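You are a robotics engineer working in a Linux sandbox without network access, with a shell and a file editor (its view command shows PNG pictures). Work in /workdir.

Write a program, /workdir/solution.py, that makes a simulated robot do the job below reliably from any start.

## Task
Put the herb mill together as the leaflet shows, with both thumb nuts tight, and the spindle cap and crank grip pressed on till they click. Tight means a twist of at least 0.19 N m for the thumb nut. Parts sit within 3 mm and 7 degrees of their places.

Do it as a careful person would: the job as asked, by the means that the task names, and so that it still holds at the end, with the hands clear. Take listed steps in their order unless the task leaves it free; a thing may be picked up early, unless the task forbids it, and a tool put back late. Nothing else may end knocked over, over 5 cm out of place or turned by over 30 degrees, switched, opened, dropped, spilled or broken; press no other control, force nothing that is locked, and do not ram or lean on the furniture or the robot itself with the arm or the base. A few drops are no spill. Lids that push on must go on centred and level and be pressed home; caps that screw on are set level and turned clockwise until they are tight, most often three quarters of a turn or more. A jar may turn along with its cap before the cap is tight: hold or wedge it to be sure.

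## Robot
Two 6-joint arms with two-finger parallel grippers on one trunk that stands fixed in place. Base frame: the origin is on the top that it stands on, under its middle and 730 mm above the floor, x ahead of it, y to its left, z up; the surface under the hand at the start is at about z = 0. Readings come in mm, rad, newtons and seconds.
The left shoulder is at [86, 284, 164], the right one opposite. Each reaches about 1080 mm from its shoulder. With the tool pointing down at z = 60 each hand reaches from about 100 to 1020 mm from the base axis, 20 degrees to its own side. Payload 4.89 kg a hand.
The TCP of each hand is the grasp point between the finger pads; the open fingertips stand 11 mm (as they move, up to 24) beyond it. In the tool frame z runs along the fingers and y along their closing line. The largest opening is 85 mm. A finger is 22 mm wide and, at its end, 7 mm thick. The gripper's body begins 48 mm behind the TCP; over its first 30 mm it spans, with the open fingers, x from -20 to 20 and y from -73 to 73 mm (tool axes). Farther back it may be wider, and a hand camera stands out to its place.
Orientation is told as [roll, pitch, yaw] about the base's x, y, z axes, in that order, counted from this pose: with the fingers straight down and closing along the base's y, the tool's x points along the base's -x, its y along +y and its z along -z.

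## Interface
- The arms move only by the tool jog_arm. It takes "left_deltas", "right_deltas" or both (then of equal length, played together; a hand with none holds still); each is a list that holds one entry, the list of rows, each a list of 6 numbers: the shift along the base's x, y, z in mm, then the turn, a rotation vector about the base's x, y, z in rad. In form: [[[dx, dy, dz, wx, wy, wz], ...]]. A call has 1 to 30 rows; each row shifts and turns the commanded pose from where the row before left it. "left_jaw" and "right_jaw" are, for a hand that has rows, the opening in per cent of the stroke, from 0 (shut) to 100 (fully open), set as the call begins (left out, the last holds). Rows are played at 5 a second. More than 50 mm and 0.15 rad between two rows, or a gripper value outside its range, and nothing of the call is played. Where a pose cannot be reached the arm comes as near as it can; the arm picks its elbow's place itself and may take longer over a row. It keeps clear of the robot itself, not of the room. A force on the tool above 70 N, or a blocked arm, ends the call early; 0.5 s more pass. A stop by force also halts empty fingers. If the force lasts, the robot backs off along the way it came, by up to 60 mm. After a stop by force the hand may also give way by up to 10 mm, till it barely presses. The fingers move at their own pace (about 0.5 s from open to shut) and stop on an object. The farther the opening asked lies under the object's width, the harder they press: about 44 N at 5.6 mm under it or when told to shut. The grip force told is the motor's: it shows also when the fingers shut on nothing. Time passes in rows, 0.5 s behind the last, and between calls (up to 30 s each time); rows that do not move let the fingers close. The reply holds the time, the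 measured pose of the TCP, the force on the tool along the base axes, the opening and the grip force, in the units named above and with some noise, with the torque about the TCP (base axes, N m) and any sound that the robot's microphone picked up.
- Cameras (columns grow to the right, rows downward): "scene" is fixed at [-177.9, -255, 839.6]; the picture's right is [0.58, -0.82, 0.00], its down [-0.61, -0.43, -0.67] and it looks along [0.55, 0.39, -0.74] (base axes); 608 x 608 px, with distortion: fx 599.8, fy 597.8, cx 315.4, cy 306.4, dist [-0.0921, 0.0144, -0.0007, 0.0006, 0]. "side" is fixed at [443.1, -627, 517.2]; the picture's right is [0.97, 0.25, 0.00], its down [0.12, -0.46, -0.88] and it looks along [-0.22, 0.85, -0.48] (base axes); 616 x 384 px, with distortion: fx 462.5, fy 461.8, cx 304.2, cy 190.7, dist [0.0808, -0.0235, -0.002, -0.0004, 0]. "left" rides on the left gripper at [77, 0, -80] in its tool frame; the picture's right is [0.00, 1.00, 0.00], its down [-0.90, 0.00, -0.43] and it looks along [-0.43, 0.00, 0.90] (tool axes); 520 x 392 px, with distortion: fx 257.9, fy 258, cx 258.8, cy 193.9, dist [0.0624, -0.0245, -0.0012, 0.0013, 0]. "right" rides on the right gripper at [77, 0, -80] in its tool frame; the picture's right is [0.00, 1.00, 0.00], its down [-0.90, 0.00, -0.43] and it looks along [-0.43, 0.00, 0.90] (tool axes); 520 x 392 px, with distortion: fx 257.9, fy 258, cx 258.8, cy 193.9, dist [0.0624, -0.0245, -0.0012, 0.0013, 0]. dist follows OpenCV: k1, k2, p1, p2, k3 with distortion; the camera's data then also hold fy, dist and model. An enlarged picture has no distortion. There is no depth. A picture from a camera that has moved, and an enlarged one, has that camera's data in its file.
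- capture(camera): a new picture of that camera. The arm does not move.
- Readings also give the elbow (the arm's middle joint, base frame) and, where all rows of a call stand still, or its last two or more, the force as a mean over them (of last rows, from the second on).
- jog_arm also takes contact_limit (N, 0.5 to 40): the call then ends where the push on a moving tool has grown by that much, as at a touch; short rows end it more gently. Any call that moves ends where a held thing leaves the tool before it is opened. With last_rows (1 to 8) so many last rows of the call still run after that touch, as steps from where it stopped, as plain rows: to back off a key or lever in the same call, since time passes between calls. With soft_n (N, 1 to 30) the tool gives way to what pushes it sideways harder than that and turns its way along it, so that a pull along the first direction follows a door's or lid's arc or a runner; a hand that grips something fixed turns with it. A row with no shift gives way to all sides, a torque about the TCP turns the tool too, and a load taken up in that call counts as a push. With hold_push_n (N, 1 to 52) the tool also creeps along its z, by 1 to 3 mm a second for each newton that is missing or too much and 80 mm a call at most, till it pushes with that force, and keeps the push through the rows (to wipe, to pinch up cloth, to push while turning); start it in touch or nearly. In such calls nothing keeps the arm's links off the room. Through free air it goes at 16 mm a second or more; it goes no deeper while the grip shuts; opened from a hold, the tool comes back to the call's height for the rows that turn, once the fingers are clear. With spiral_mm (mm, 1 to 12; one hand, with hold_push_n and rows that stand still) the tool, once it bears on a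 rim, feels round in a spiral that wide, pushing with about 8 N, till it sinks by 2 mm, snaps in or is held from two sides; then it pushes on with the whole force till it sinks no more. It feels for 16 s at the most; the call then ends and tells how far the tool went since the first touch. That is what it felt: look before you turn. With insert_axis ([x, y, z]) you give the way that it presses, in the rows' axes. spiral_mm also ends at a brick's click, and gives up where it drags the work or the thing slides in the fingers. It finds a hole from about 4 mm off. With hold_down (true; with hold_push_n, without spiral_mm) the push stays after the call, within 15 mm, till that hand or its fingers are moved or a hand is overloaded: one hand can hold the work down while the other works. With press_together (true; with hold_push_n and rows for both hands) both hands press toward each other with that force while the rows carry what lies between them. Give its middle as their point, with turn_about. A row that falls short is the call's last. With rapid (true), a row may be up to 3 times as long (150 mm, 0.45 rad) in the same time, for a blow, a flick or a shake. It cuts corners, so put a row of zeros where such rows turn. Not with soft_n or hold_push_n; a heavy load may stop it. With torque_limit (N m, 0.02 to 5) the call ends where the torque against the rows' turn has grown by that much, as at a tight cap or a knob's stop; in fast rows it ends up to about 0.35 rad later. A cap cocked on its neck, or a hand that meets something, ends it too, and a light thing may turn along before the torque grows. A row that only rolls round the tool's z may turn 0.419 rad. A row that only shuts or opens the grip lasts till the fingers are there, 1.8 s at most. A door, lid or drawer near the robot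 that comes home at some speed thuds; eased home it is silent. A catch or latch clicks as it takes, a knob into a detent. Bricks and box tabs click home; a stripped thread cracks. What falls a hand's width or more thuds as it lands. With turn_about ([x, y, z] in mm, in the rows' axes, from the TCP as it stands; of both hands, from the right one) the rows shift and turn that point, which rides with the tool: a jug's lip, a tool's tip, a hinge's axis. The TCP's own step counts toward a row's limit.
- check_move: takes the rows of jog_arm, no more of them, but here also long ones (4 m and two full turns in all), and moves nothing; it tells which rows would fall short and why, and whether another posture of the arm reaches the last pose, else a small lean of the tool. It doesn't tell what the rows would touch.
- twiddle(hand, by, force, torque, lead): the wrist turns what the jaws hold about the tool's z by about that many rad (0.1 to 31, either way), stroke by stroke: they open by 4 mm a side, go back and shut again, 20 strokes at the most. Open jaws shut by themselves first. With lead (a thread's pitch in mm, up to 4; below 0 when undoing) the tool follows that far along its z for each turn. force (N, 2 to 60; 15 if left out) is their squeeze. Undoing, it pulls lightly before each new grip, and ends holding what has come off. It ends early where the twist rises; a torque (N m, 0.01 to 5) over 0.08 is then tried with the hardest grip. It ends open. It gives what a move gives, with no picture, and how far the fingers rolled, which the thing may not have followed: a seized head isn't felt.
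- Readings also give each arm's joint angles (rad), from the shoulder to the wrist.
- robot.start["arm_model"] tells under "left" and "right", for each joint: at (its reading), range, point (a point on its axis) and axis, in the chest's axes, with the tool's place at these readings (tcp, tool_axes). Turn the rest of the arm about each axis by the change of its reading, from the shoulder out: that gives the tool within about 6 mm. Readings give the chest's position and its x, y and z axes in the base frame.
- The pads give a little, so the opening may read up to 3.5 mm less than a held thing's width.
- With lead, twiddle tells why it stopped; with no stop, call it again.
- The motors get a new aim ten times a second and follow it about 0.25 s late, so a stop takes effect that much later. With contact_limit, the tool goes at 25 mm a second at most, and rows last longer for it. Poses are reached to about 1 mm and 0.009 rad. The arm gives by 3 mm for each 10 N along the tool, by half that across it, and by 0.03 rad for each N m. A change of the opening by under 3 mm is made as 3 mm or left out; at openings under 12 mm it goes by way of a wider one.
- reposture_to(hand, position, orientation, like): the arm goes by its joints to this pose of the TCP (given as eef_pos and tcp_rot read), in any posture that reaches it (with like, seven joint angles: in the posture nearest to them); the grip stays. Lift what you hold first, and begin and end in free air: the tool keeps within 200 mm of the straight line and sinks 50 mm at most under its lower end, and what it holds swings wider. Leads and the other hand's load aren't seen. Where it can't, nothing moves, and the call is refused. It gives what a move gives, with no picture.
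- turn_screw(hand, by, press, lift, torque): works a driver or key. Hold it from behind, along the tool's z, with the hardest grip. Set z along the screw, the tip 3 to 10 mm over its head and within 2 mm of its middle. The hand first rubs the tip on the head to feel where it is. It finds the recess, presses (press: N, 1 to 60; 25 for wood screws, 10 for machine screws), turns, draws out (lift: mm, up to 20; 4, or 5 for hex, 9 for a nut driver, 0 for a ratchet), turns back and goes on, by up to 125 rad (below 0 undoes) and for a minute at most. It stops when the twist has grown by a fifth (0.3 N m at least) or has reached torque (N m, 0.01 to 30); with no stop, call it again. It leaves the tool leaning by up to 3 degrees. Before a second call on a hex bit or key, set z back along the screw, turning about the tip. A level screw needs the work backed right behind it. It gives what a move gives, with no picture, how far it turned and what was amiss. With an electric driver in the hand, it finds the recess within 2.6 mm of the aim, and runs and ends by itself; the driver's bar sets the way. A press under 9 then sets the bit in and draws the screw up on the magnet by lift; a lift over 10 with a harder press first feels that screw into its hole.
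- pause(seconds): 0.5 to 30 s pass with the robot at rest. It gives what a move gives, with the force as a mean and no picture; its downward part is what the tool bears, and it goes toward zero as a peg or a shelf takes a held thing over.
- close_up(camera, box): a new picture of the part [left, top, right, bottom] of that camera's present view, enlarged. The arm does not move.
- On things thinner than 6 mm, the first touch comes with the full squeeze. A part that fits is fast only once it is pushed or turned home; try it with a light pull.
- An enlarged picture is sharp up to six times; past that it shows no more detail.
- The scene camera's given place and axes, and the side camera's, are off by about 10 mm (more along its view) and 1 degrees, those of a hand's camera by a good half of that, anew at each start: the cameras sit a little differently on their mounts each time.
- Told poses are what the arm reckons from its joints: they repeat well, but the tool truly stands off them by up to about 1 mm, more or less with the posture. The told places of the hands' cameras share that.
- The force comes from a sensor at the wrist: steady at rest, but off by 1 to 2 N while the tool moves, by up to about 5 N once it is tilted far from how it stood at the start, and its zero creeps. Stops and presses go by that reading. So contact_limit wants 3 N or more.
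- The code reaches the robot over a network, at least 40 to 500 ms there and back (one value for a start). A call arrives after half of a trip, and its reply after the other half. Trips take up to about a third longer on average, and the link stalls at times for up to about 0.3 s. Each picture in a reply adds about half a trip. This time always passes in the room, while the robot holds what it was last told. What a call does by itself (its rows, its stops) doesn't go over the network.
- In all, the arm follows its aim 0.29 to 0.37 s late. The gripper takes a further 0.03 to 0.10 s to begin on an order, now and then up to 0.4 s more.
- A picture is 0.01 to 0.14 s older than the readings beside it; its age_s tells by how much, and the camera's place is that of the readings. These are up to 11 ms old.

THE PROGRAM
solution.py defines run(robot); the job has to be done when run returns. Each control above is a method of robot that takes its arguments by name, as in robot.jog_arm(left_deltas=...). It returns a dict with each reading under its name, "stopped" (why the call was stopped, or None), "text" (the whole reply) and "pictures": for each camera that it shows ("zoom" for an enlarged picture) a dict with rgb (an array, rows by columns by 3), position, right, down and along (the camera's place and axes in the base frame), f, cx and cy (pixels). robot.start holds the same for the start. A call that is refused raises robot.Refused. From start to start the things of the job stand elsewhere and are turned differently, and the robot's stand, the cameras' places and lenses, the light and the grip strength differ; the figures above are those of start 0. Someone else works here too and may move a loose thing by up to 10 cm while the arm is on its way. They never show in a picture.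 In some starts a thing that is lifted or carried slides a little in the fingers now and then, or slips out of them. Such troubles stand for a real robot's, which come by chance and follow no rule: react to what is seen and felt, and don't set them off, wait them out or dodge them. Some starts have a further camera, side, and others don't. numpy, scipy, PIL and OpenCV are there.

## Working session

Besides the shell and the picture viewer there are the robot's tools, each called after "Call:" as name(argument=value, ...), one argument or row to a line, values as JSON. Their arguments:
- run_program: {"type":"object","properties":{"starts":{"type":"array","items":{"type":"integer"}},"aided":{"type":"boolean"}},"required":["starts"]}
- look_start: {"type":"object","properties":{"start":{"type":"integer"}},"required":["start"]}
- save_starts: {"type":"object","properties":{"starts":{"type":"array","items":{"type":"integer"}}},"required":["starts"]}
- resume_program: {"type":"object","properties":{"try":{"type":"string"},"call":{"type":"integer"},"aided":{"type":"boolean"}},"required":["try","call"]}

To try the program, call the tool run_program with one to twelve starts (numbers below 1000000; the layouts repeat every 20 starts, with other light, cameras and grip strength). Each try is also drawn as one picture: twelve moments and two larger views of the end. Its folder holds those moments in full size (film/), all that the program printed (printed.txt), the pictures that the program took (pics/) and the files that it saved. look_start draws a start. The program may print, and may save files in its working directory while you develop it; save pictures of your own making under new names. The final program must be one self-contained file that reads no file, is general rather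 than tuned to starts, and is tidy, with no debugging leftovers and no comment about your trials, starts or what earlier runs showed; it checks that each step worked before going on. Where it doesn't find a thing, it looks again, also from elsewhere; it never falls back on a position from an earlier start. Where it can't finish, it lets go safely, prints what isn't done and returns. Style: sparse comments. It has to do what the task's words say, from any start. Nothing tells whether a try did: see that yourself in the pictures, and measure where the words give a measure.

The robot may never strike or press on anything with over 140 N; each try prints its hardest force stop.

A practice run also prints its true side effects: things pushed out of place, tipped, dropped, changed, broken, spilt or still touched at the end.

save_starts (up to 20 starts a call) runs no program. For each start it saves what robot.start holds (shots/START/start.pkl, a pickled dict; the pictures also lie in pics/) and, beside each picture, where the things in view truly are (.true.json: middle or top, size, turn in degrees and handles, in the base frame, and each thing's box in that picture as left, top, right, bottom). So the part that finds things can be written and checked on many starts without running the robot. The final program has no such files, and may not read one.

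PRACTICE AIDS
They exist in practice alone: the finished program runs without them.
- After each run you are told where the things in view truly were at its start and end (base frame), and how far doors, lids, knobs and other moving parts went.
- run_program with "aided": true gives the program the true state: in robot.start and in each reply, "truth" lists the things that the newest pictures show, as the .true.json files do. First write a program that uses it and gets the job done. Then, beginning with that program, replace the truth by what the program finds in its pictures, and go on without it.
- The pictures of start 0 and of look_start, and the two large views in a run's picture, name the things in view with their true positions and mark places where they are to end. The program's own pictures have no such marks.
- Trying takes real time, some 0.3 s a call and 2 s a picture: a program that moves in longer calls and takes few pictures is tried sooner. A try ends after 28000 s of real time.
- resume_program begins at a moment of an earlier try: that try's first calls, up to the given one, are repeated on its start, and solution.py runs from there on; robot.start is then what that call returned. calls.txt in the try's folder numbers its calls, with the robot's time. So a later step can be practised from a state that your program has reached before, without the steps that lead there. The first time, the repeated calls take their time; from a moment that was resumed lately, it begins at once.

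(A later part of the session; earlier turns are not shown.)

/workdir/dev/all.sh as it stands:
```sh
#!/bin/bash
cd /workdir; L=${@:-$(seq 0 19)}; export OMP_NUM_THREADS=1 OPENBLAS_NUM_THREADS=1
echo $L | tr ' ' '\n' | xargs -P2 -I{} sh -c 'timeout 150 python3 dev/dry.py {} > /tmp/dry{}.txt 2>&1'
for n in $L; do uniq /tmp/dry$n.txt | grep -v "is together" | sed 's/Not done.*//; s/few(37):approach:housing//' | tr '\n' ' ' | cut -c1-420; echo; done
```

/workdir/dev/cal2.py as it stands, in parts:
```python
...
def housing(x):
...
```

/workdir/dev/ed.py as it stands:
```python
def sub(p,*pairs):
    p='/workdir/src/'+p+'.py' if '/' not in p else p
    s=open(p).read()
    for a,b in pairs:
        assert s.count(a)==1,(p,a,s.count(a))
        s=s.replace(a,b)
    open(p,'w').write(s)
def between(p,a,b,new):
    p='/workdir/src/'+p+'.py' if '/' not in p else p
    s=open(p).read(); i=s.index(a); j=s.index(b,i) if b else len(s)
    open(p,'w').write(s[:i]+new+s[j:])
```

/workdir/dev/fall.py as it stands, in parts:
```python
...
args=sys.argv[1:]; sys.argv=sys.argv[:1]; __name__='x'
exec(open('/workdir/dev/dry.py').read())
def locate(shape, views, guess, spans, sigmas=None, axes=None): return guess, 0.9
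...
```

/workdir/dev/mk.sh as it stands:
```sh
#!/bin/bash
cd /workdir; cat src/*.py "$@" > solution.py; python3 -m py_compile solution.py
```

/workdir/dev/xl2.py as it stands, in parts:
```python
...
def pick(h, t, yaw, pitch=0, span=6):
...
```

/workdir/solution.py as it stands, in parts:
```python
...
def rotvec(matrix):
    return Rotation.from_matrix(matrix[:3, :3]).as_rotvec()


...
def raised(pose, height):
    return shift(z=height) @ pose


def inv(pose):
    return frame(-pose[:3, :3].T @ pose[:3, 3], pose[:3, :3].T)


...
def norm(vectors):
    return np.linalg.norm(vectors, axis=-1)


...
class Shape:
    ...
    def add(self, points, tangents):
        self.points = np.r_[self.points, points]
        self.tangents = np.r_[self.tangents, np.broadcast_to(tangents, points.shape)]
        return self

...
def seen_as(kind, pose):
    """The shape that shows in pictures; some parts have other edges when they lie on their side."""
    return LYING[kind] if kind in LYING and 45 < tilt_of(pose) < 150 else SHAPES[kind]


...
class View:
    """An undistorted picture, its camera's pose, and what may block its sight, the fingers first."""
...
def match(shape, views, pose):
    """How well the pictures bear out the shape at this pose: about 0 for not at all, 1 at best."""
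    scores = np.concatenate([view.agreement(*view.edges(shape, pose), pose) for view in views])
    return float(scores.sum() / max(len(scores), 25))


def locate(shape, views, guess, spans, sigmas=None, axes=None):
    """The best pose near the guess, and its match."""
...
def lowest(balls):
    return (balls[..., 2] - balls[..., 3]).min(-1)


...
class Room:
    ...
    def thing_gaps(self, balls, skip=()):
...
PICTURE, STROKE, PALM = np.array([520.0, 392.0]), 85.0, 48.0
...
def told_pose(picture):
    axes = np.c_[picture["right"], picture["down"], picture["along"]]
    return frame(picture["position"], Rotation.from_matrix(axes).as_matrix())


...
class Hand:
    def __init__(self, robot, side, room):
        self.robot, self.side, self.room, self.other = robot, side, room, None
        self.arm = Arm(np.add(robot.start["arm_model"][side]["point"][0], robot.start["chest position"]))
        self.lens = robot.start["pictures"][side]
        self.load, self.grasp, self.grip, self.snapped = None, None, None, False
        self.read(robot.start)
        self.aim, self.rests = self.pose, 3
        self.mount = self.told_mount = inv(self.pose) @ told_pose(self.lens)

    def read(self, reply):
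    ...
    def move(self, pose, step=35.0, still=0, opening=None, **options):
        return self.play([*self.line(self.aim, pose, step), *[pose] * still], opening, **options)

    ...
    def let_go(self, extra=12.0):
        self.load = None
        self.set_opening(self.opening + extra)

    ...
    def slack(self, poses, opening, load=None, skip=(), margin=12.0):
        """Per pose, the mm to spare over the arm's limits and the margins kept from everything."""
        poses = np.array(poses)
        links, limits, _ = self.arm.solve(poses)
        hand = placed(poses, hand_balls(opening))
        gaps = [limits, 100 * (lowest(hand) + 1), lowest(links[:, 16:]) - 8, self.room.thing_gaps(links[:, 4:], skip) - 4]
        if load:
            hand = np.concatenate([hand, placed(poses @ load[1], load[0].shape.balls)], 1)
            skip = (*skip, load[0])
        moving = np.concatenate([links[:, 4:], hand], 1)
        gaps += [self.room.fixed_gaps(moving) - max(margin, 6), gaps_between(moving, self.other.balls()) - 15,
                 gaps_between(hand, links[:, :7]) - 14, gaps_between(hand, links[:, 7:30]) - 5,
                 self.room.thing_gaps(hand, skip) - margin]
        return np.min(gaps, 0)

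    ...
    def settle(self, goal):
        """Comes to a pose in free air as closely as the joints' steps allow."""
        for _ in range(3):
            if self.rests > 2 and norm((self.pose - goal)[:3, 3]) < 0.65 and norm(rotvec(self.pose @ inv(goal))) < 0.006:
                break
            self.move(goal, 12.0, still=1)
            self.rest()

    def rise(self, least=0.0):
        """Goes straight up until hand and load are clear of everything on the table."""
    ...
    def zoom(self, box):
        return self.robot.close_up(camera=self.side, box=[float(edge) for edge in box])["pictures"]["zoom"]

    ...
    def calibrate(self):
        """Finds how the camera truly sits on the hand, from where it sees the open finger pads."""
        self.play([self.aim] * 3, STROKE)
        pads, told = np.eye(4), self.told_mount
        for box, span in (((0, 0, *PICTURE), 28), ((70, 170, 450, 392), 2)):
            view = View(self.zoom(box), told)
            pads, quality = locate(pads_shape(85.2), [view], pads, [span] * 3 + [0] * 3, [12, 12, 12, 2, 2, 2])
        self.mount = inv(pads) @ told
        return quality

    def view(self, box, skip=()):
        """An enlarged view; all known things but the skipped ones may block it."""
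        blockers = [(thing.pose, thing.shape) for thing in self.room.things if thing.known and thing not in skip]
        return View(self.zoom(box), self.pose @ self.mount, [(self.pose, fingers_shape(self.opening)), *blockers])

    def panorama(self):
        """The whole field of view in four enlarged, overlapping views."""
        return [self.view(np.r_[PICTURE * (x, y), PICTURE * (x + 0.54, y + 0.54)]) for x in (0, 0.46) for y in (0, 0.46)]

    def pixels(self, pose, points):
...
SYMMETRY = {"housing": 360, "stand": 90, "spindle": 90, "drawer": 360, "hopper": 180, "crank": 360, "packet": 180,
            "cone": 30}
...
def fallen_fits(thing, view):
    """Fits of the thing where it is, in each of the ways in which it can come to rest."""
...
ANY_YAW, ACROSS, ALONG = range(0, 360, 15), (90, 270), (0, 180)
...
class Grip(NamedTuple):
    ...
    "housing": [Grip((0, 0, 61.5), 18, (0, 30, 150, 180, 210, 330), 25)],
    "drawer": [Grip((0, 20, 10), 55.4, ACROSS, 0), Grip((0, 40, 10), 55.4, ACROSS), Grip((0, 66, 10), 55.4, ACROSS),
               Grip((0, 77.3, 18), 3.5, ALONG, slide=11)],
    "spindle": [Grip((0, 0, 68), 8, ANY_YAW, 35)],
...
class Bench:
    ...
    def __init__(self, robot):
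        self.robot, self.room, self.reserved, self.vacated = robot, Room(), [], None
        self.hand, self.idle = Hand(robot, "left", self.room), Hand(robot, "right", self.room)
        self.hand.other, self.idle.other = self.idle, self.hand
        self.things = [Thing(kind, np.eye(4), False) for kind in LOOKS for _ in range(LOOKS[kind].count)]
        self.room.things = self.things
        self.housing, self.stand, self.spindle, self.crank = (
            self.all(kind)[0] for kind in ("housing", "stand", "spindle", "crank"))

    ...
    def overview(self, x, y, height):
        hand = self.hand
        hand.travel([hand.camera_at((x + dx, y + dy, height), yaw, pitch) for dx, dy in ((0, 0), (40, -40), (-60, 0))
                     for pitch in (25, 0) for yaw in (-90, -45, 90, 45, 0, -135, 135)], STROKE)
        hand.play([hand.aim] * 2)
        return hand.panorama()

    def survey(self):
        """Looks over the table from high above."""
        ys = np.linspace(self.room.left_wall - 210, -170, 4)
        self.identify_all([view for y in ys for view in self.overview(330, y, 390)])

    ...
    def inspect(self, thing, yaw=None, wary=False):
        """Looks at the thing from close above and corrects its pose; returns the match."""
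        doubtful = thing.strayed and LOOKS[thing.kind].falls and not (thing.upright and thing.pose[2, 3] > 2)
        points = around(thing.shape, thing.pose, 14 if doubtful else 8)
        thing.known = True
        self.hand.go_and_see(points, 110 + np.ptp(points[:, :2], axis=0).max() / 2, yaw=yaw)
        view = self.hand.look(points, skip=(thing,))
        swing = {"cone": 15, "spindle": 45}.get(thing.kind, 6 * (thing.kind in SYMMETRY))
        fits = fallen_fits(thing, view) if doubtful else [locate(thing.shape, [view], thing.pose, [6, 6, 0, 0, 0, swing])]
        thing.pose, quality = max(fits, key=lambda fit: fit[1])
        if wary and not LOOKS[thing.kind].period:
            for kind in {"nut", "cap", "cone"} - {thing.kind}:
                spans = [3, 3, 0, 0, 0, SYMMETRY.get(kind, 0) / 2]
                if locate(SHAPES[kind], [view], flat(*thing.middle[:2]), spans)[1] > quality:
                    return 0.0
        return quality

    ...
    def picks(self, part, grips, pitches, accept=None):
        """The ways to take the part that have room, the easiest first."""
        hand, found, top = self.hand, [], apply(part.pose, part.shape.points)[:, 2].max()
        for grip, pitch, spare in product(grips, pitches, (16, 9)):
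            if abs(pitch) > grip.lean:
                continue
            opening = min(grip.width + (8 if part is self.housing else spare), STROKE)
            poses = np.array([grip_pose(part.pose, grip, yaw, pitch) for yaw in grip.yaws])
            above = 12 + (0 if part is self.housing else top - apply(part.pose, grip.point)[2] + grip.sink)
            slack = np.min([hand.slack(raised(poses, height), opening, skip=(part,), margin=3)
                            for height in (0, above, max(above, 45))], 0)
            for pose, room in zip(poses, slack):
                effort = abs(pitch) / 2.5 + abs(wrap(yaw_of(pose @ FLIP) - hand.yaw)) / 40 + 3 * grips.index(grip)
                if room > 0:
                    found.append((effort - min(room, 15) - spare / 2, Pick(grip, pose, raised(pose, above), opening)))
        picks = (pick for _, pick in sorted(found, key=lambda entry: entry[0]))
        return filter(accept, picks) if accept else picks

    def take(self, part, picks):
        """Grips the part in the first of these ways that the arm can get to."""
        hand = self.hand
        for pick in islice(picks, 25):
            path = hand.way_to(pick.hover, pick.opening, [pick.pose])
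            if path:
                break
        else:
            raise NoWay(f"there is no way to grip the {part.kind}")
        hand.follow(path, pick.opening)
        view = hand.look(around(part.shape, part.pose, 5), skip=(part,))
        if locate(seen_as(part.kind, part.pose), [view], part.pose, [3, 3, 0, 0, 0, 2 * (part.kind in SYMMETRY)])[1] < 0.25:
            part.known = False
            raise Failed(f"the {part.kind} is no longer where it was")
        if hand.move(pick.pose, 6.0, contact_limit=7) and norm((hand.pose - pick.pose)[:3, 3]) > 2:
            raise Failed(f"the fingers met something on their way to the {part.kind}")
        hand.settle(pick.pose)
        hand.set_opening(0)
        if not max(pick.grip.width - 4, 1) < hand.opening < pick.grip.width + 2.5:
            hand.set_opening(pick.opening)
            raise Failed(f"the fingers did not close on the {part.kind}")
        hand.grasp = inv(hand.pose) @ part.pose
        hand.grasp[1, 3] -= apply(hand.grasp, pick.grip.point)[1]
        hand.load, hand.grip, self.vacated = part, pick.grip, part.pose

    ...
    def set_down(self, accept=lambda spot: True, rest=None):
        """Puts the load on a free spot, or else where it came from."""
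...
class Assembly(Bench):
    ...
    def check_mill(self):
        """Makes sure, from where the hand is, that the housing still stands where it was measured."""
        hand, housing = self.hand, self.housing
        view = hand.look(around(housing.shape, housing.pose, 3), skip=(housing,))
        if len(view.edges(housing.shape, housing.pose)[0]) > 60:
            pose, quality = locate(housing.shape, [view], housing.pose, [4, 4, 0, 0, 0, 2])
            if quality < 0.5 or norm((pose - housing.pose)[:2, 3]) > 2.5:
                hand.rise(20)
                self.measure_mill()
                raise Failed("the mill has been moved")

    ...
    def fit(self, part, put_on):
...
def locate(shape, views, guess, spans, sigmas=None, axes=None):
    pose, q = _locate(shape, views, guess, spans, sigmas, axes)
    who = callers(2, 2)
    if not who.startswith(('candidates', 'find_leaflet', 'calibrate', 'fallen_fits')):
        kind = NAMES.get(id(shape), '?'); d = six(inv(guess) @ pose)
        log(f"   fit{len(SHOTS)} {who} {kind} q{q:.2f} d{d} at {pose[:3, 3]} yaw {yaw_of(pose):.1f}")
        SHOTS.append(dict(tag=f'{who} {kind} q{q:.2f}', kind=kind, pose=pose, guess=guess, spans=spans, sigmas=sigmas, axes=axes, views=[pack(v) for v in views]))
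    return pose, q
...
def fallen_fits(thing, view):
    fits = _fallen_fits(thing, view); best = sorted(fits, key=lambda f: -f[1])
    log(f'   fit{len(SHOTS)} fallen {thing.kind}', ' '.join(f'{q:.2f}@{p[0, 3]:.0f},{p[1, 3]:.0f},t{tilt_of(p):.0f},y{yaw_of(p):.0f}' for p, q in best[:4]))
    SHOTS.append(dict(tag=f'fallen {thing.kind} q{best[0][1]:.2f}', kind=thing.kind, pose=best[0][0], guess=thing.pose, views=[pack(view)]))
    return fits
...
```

View /workdir/v/m.png

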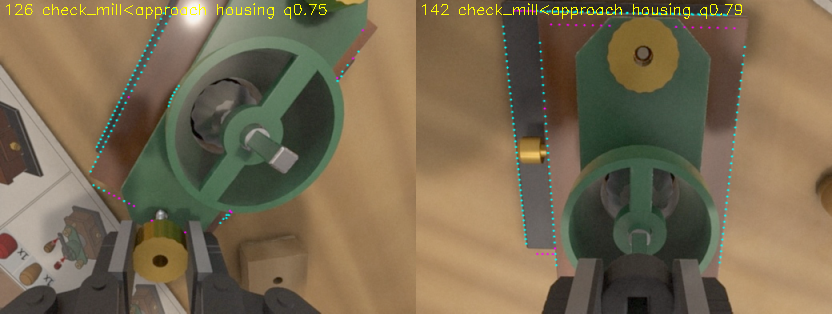

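```bash
cd /workdir && cat > /tmp/e1.py <<'E'
import sys; sys.path.insert(0,'/workdir/dev')
from ed import *
sub('h_job',
("""            if quality < 0.5 or norm((pose - housing.pose)[:2, 3]) > 2.5:
""","""            moved = norm((pose - housing.pose)[:2, 3]) > 2.5
            if quality < 0.5 or moved and quality > match(housing.shape, [view], housing.pose) + 0.08:
"""),
("""        hand = self.hand
        try:
            if hand.load:
                self.set_down()
            hand.rise()
""","""        hand = self.hand
        try:
            with suppress(Failed, self.robot.Refused):
                if hand.load:
                    self.set_down()
            if hand.load:
                hand.move(raised(hand.aim, -hand.aim[2, 3]), 5.0, contact_limit=4)
                hand.let_go()
            hand.rise()
"""))
sub('e_hand',
("""        gaps = [limits, 100 * (lowest(hand) + 1), lowest(links[:, 16:]) - 8, self.room.thing_gaps(links[:, 4:], skip) - 4]
""","""        gaps = [limits, 100 * (lowest(hand) + 1), lowest(links[:, 16:]) - 8,
                self.room.thing_gaps(links[:, 4:], skip) - 4]
"""),
("""            if self.rests > 2 and norm((self.pose - goal)[:3, 3]) < 0.65 and norm(rotvec(self.pose @ inv(goal))) < 0.006:
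""","""            there = norm((self.pose - goal)[:3, 3]) < 0.65 and norm(rotvec(self.pose @ inv(goal))) < 0.006
            if there and self.rests > 2:
"""),
("""        return [self.view(np.r_[PICTURE * (x, y), PICTURE * (x + 0.54, y + 0.54)]) for x in (0, 0.46) for y in (0, 0.46)]
""","""        return [self.view(np.r_[PICTURE * corner, PICTURE * np.add(corner, 0.54)])
                for corner in product((0, 0.46), repeat=2)]
"""),
("self.mount = self.told_mount = inv(self.pose) @ told_pose(self.lens)","self.mount = self.nominal_mount = inv(self.pose) @ told_pose(self.lens)"),
("""        pads, told = np.eye(4), self.told_mount
""","""        pads = np.eye(4)
"""),
("view = View(self.zoom(box), told)","view = View(self.zoom(box), self.nominal_mount)"),
("self.mount = inv(pads) @ told","self.mount = inv(pads) @ self.nominal_mount"))
sub('g_bench',
("""        fits = fallen_fits(thing, view) if doubtful else [locate(thing.shape, [view], thing.pose, [6, 6, 0, 0, 0, swing])]
        thing.pose, quality = max(fits, key=lambda fit: fit[1])
""","""        if doubtful:
            thing.pose, quality = max(fallen_fits(thing, view), key=lambda fit: fit[1])
        else:
            thing.pose, quality = locate(thing.shape, [view], thing.pose, [6, 6, 0, 0, 0, swing])
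"""),
("""        if locate(seen_as(part.kind, part.pose), [view], part.pose, [3, 3, 0, 0, 0, 2 * (part.kind in SYMMETRY)])[1] < 0.25:
""","""        spans = [3, 3, 0, 0, 0, 2 * (part.kind in SYMMETRY)]
        if locate(seen_as(part.kind, part.pose), [view], part.pose, spans)[1] < 0.25:
"""),
("""        if hand.move(pick.pose, 6.0, contact_limit=7) and""","""        self.misses.append(pick.pose)
        if hand.move(pick.pose, 6.0, contact_limit=7) and"""),
("""        hand.grasp = inv(hand.pose) @ part.pose
""","""        self.misses.pop()
        hand.grasp = inv(hand.pose) @ part.pose
"""),
("""                if room > 0:
                    found""","""                effort += 15 * sum(norm((pose - miss)[:3, 3]) < 8 and norm(rotvec(pose @ inv(miss))) < 0.1
                                   for miss in self.misses)
                if room > 0:
                    found"""),
("self.robot, self.room, self.reserved, self.vacated = robot, Room(), [], None","self.robot, self.room, self.reserved, self.misses, self.vacated = robot, Room(), [], [], None"),
("""    "drawer": [Grip((0, 20, 10), 55.4, ACROSS, 0), Grip((0, 40, 10), 55.4, ACROSS), Grip((0, 66, 10), 55.4, ACROSS),
               Grip((0, 77.3, 18), 3.5, ALONG, slide=11)],""","""    "drawer": [Grip((0, 20, 10), 55.4, ACROSS, 0), Grip((0, 40, 10), 55.4, ACROSS, 35),
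               Grip((0, 66, 10), 55.4, ACROSS), Grip((0, 77.3, 18), 3.5, ALONG, slide=11)],"""))
E
python3 /tmp/e1.py && grep -n told_mount -r dev src; dev/mk.sh && awk 'length>120{print FILENAME":"FNR": "length}' src/*.py; cat > /tmp/unused.py <<'E'
import ast,re,sys
src=open('/workdir/solution.py').read(); t=ast.parse(src)
names=set()
for n in ast.walk(t):
    if isinstance(n,(ast.FunctionDef,ast.ClassDef)): names.add(n.name)
    if isinstance(n,ast.Name) and isinstance(n.ctx,ast.Store): names.add(n.id)
    if isinstance(n,ast.Attribute) and isinstance(n.ctx,ast.Store): names.add(n.attr)
    if isinstance(n,ast.alias): names.add(n.asname or n.name)
loads={n.id for n in ast.walk(t) if isinstance(n,ast.Name) and isinstance(n.ctx,ast.Load)}|{n.attr for n in ast.walk(t) if isinstance(n,ast.Attribute) and isinstance(n.ctx,ast.Load)}
print('never loaded',sorted(names-loads))
for f in ast.walk(t):
    if isinstance(f,ast.FunctionDef):
        st={n.id for n in ast.walk(f) if isinstance(n,ast.Name) and isinstance(n.ctx,ast.Store)}|{a.arg for a in f.args.args}
        ld={n.id for n in ast.walk(f) if isinstance(n,ast.Name) and isinstance(n.ctx,ast.Load)}
        if st-ld-{'_'}: print(f.name,st-ld-{'_'})
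E
python3 /tmp/unused.py; time dev/all.sh
```

```text
never loaded ['_', '__init__', 'run']
--- 0 The nut took a twist of 0.35 N m.    clock 560 calls 260 cpu 25 site[-18.  51.   0.] out:ring>260,230 out:nut>350,-70 pitch:cone:25 out:cone>170,170 PINCH lean90 head-50 

--- 1 The nut took a twist of 0.35 N m.    clock 571 calls 258 cpu 21 pitch:ring:35 out:ring>260,200 pitch:drawer:15 out:drawer>290,320 pitch:cone:8 out:cone>470,350 pitch:grip:15 out:grip>440,-40 PINCH lean90 head60 

--- 2 The nut took a twist of 0.35 N m.    clock 569 calls 268 cpu 24 site[  5. -43.   0.] out:drawer>320,410 out:cone>290,-100 pitch:cap:25 out:cap>170,-10 pitch:spring:25 out:spring>440,350 pitch:housing:8 PINCH lean90 head-90 

--- 3 The nut took a twist of 0.35 N m.    clock 566 calls 258 cpu 23 site[ 84. 140.   0.] pitch:drawer:35 out:drawer>500,-160 pitch:nut:25 out:nut>200,-70 pitch:cone:55 out:cone>170,-160 pitch:housing:15 PINCH lean90 head30 

--- 4 The nut took a twist of 0.35 N m.    clock 672 calls 301 cpu 40 site[-48.  60.   0.] slow:choose_site::10 out:crank>170,50 pitch:drawer:35 out:drawer>200,-100 pitch:nut:8 out:nut>170,170 pitch:cone:25 out:cone>290,50 out:cap>500,-70 pitch:spring:15 out:spring>170,110 pitch:grip:8 out:grip>290,-40 PINCH lean84 head-40 

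--- 5 The nut took a twist of 0.35 N m.    clock 499 calls 234 cpu 17 pitch:drawer:35 out:drawer>320,-70 pitch:nut:8 out:nut>230,170 PINCH lean90 head0 

--- 6 The nut took a twist of 0.35 N m.    clock 506 calls 235 cpu 17 pitch:ring:15 out:ring>170,170 out:cone>170,80 PINCH lean90 head0 

--- 7 The nut took a twist of 0.35 N m.    clock 531 calls 252 cpu 21 pitch:ring:25 out:ring>320,260 pitch:drawer:25 out:drawer>170,80 pitch:cone:45 out:cone>170,-130 pitch:spring:15 out:spring>320,350 PINCH lean90 head0 

--- 8 The nut took a twist of 0.35 N m.    clock 530 calls 252 cpu 20 pitch:ring:15 out:ring>440,290 pitch:drawer:15 out:drawer>260,230 out:nut>260,110 out:cone>230,20 PINCH lean90 head-30 

--- 9 The nut took a twist of 0.35 N m.    clock 516 calls 243 cpu 19 pitch:ring:25 out:ring>440,350 pitch:drawer:25 out:drawer>230,-40 pitch:spring:15 out:spring>170,80 PINCH lean90 head80 

--- 10 The nut took a twist of 0.35 N m.    clock 514 calls 246 cpu 20 pitch:drawer:25 out:drawer>470,350 pitch:nut:15 out:nut>290,260 pitch:cone:25 out:cone>200,80 NOPINCH 

--- 11 The nut took a twist of 0.35 N m.    clock 605 calls 274 cpu 26 pitch:ring:15 out:ring>380,350 out:crank>200,50 pitch:drawer:15 out:drawer>260,260 out:cap>320,-70 pitch:spring:25 out:spring>170,-100 pitch:grip:25 out:grip>230,-160 PINCH lean90 head-70 

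--- 12 The nut took a twist of 0.35 N m.    clock 507 calls 243 cpu 20 pitch:ring:25 out:ring>320,260 pitch:drawer:35 out:drawer>320,410 pitch:spring:25 out:spring>410,350 PINCH lean90 head-0 

--- 13 The nut took a twist of 0.35 N m.    clock 572 calls 266 cpu 28 site[-144.   90.    0.] pitch:ring:35 out:ring>320,200 pitch:drawer:35 out:drawer>440,170 pitch:cone:35 out:cone>290,290 out:spring>290,-130 pitch:housing:25 PINCH lean90 head-110 

--- 14 The nut took a twist of 0.35 N m.    clock 566 calls 256 cpu 20 out:hopper>380,-100 pitch:drawer:35 out:drawer>350,230 pitch:cone:25 out:cone>200,50 pitch:spring:8 out:spring>260,-10 PINCH lean90 head-110 

--- 15 The nut took a twist of 0.35 N m.    clock 497 calls 234 cpu 15 pitch:ring:8 out:ring>260,200 out:spring>350,170 PINCH lean90 head90 

--- 16 The nut took a twist of 0.35 N m.    clock 509 calls 236 cpu 16 pitch:ring:8 out:ring>290,320 pitch:crank:8 out:crank>290,-70 PINCH lean90 head0 

--- 17 The nut took a twist of 0.35 N m.    clock 556 calls 254 cpu 21 pitch:drawer:8 out:drawer>380,410 pitch:nut:8 out:nut>290,20 pitch:cone:35 out:cone>380,20 pitch:spring:8 out:spring>320,320 PINCH lean90 head0 

--- 18 The nut took a twist of 0.35 N m.    clock 628 calls 275 cpu 24 site[ 22. -46.   0.] out:crank>320,50 pitch:drawer:8 out:drawer>320,410 out:nut>380,140 pitch:spring:8 out:spring>470,260 PINCH lean90 head20 

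--- 19 The nut took a twist of 0.35 N m.    clock 520 calls 239 cpu 17 site[ 24. -12.   0.] out:spring>350,50 PINCH lean90 head-20 

real	3m46.976s
user	7m14.817s
sys	0m5.732s
```

```bash
cd /workdir && cp -r src /tmp/src_v3 && dev/mk.sh dev/log.py
```

```text
(no output)
```

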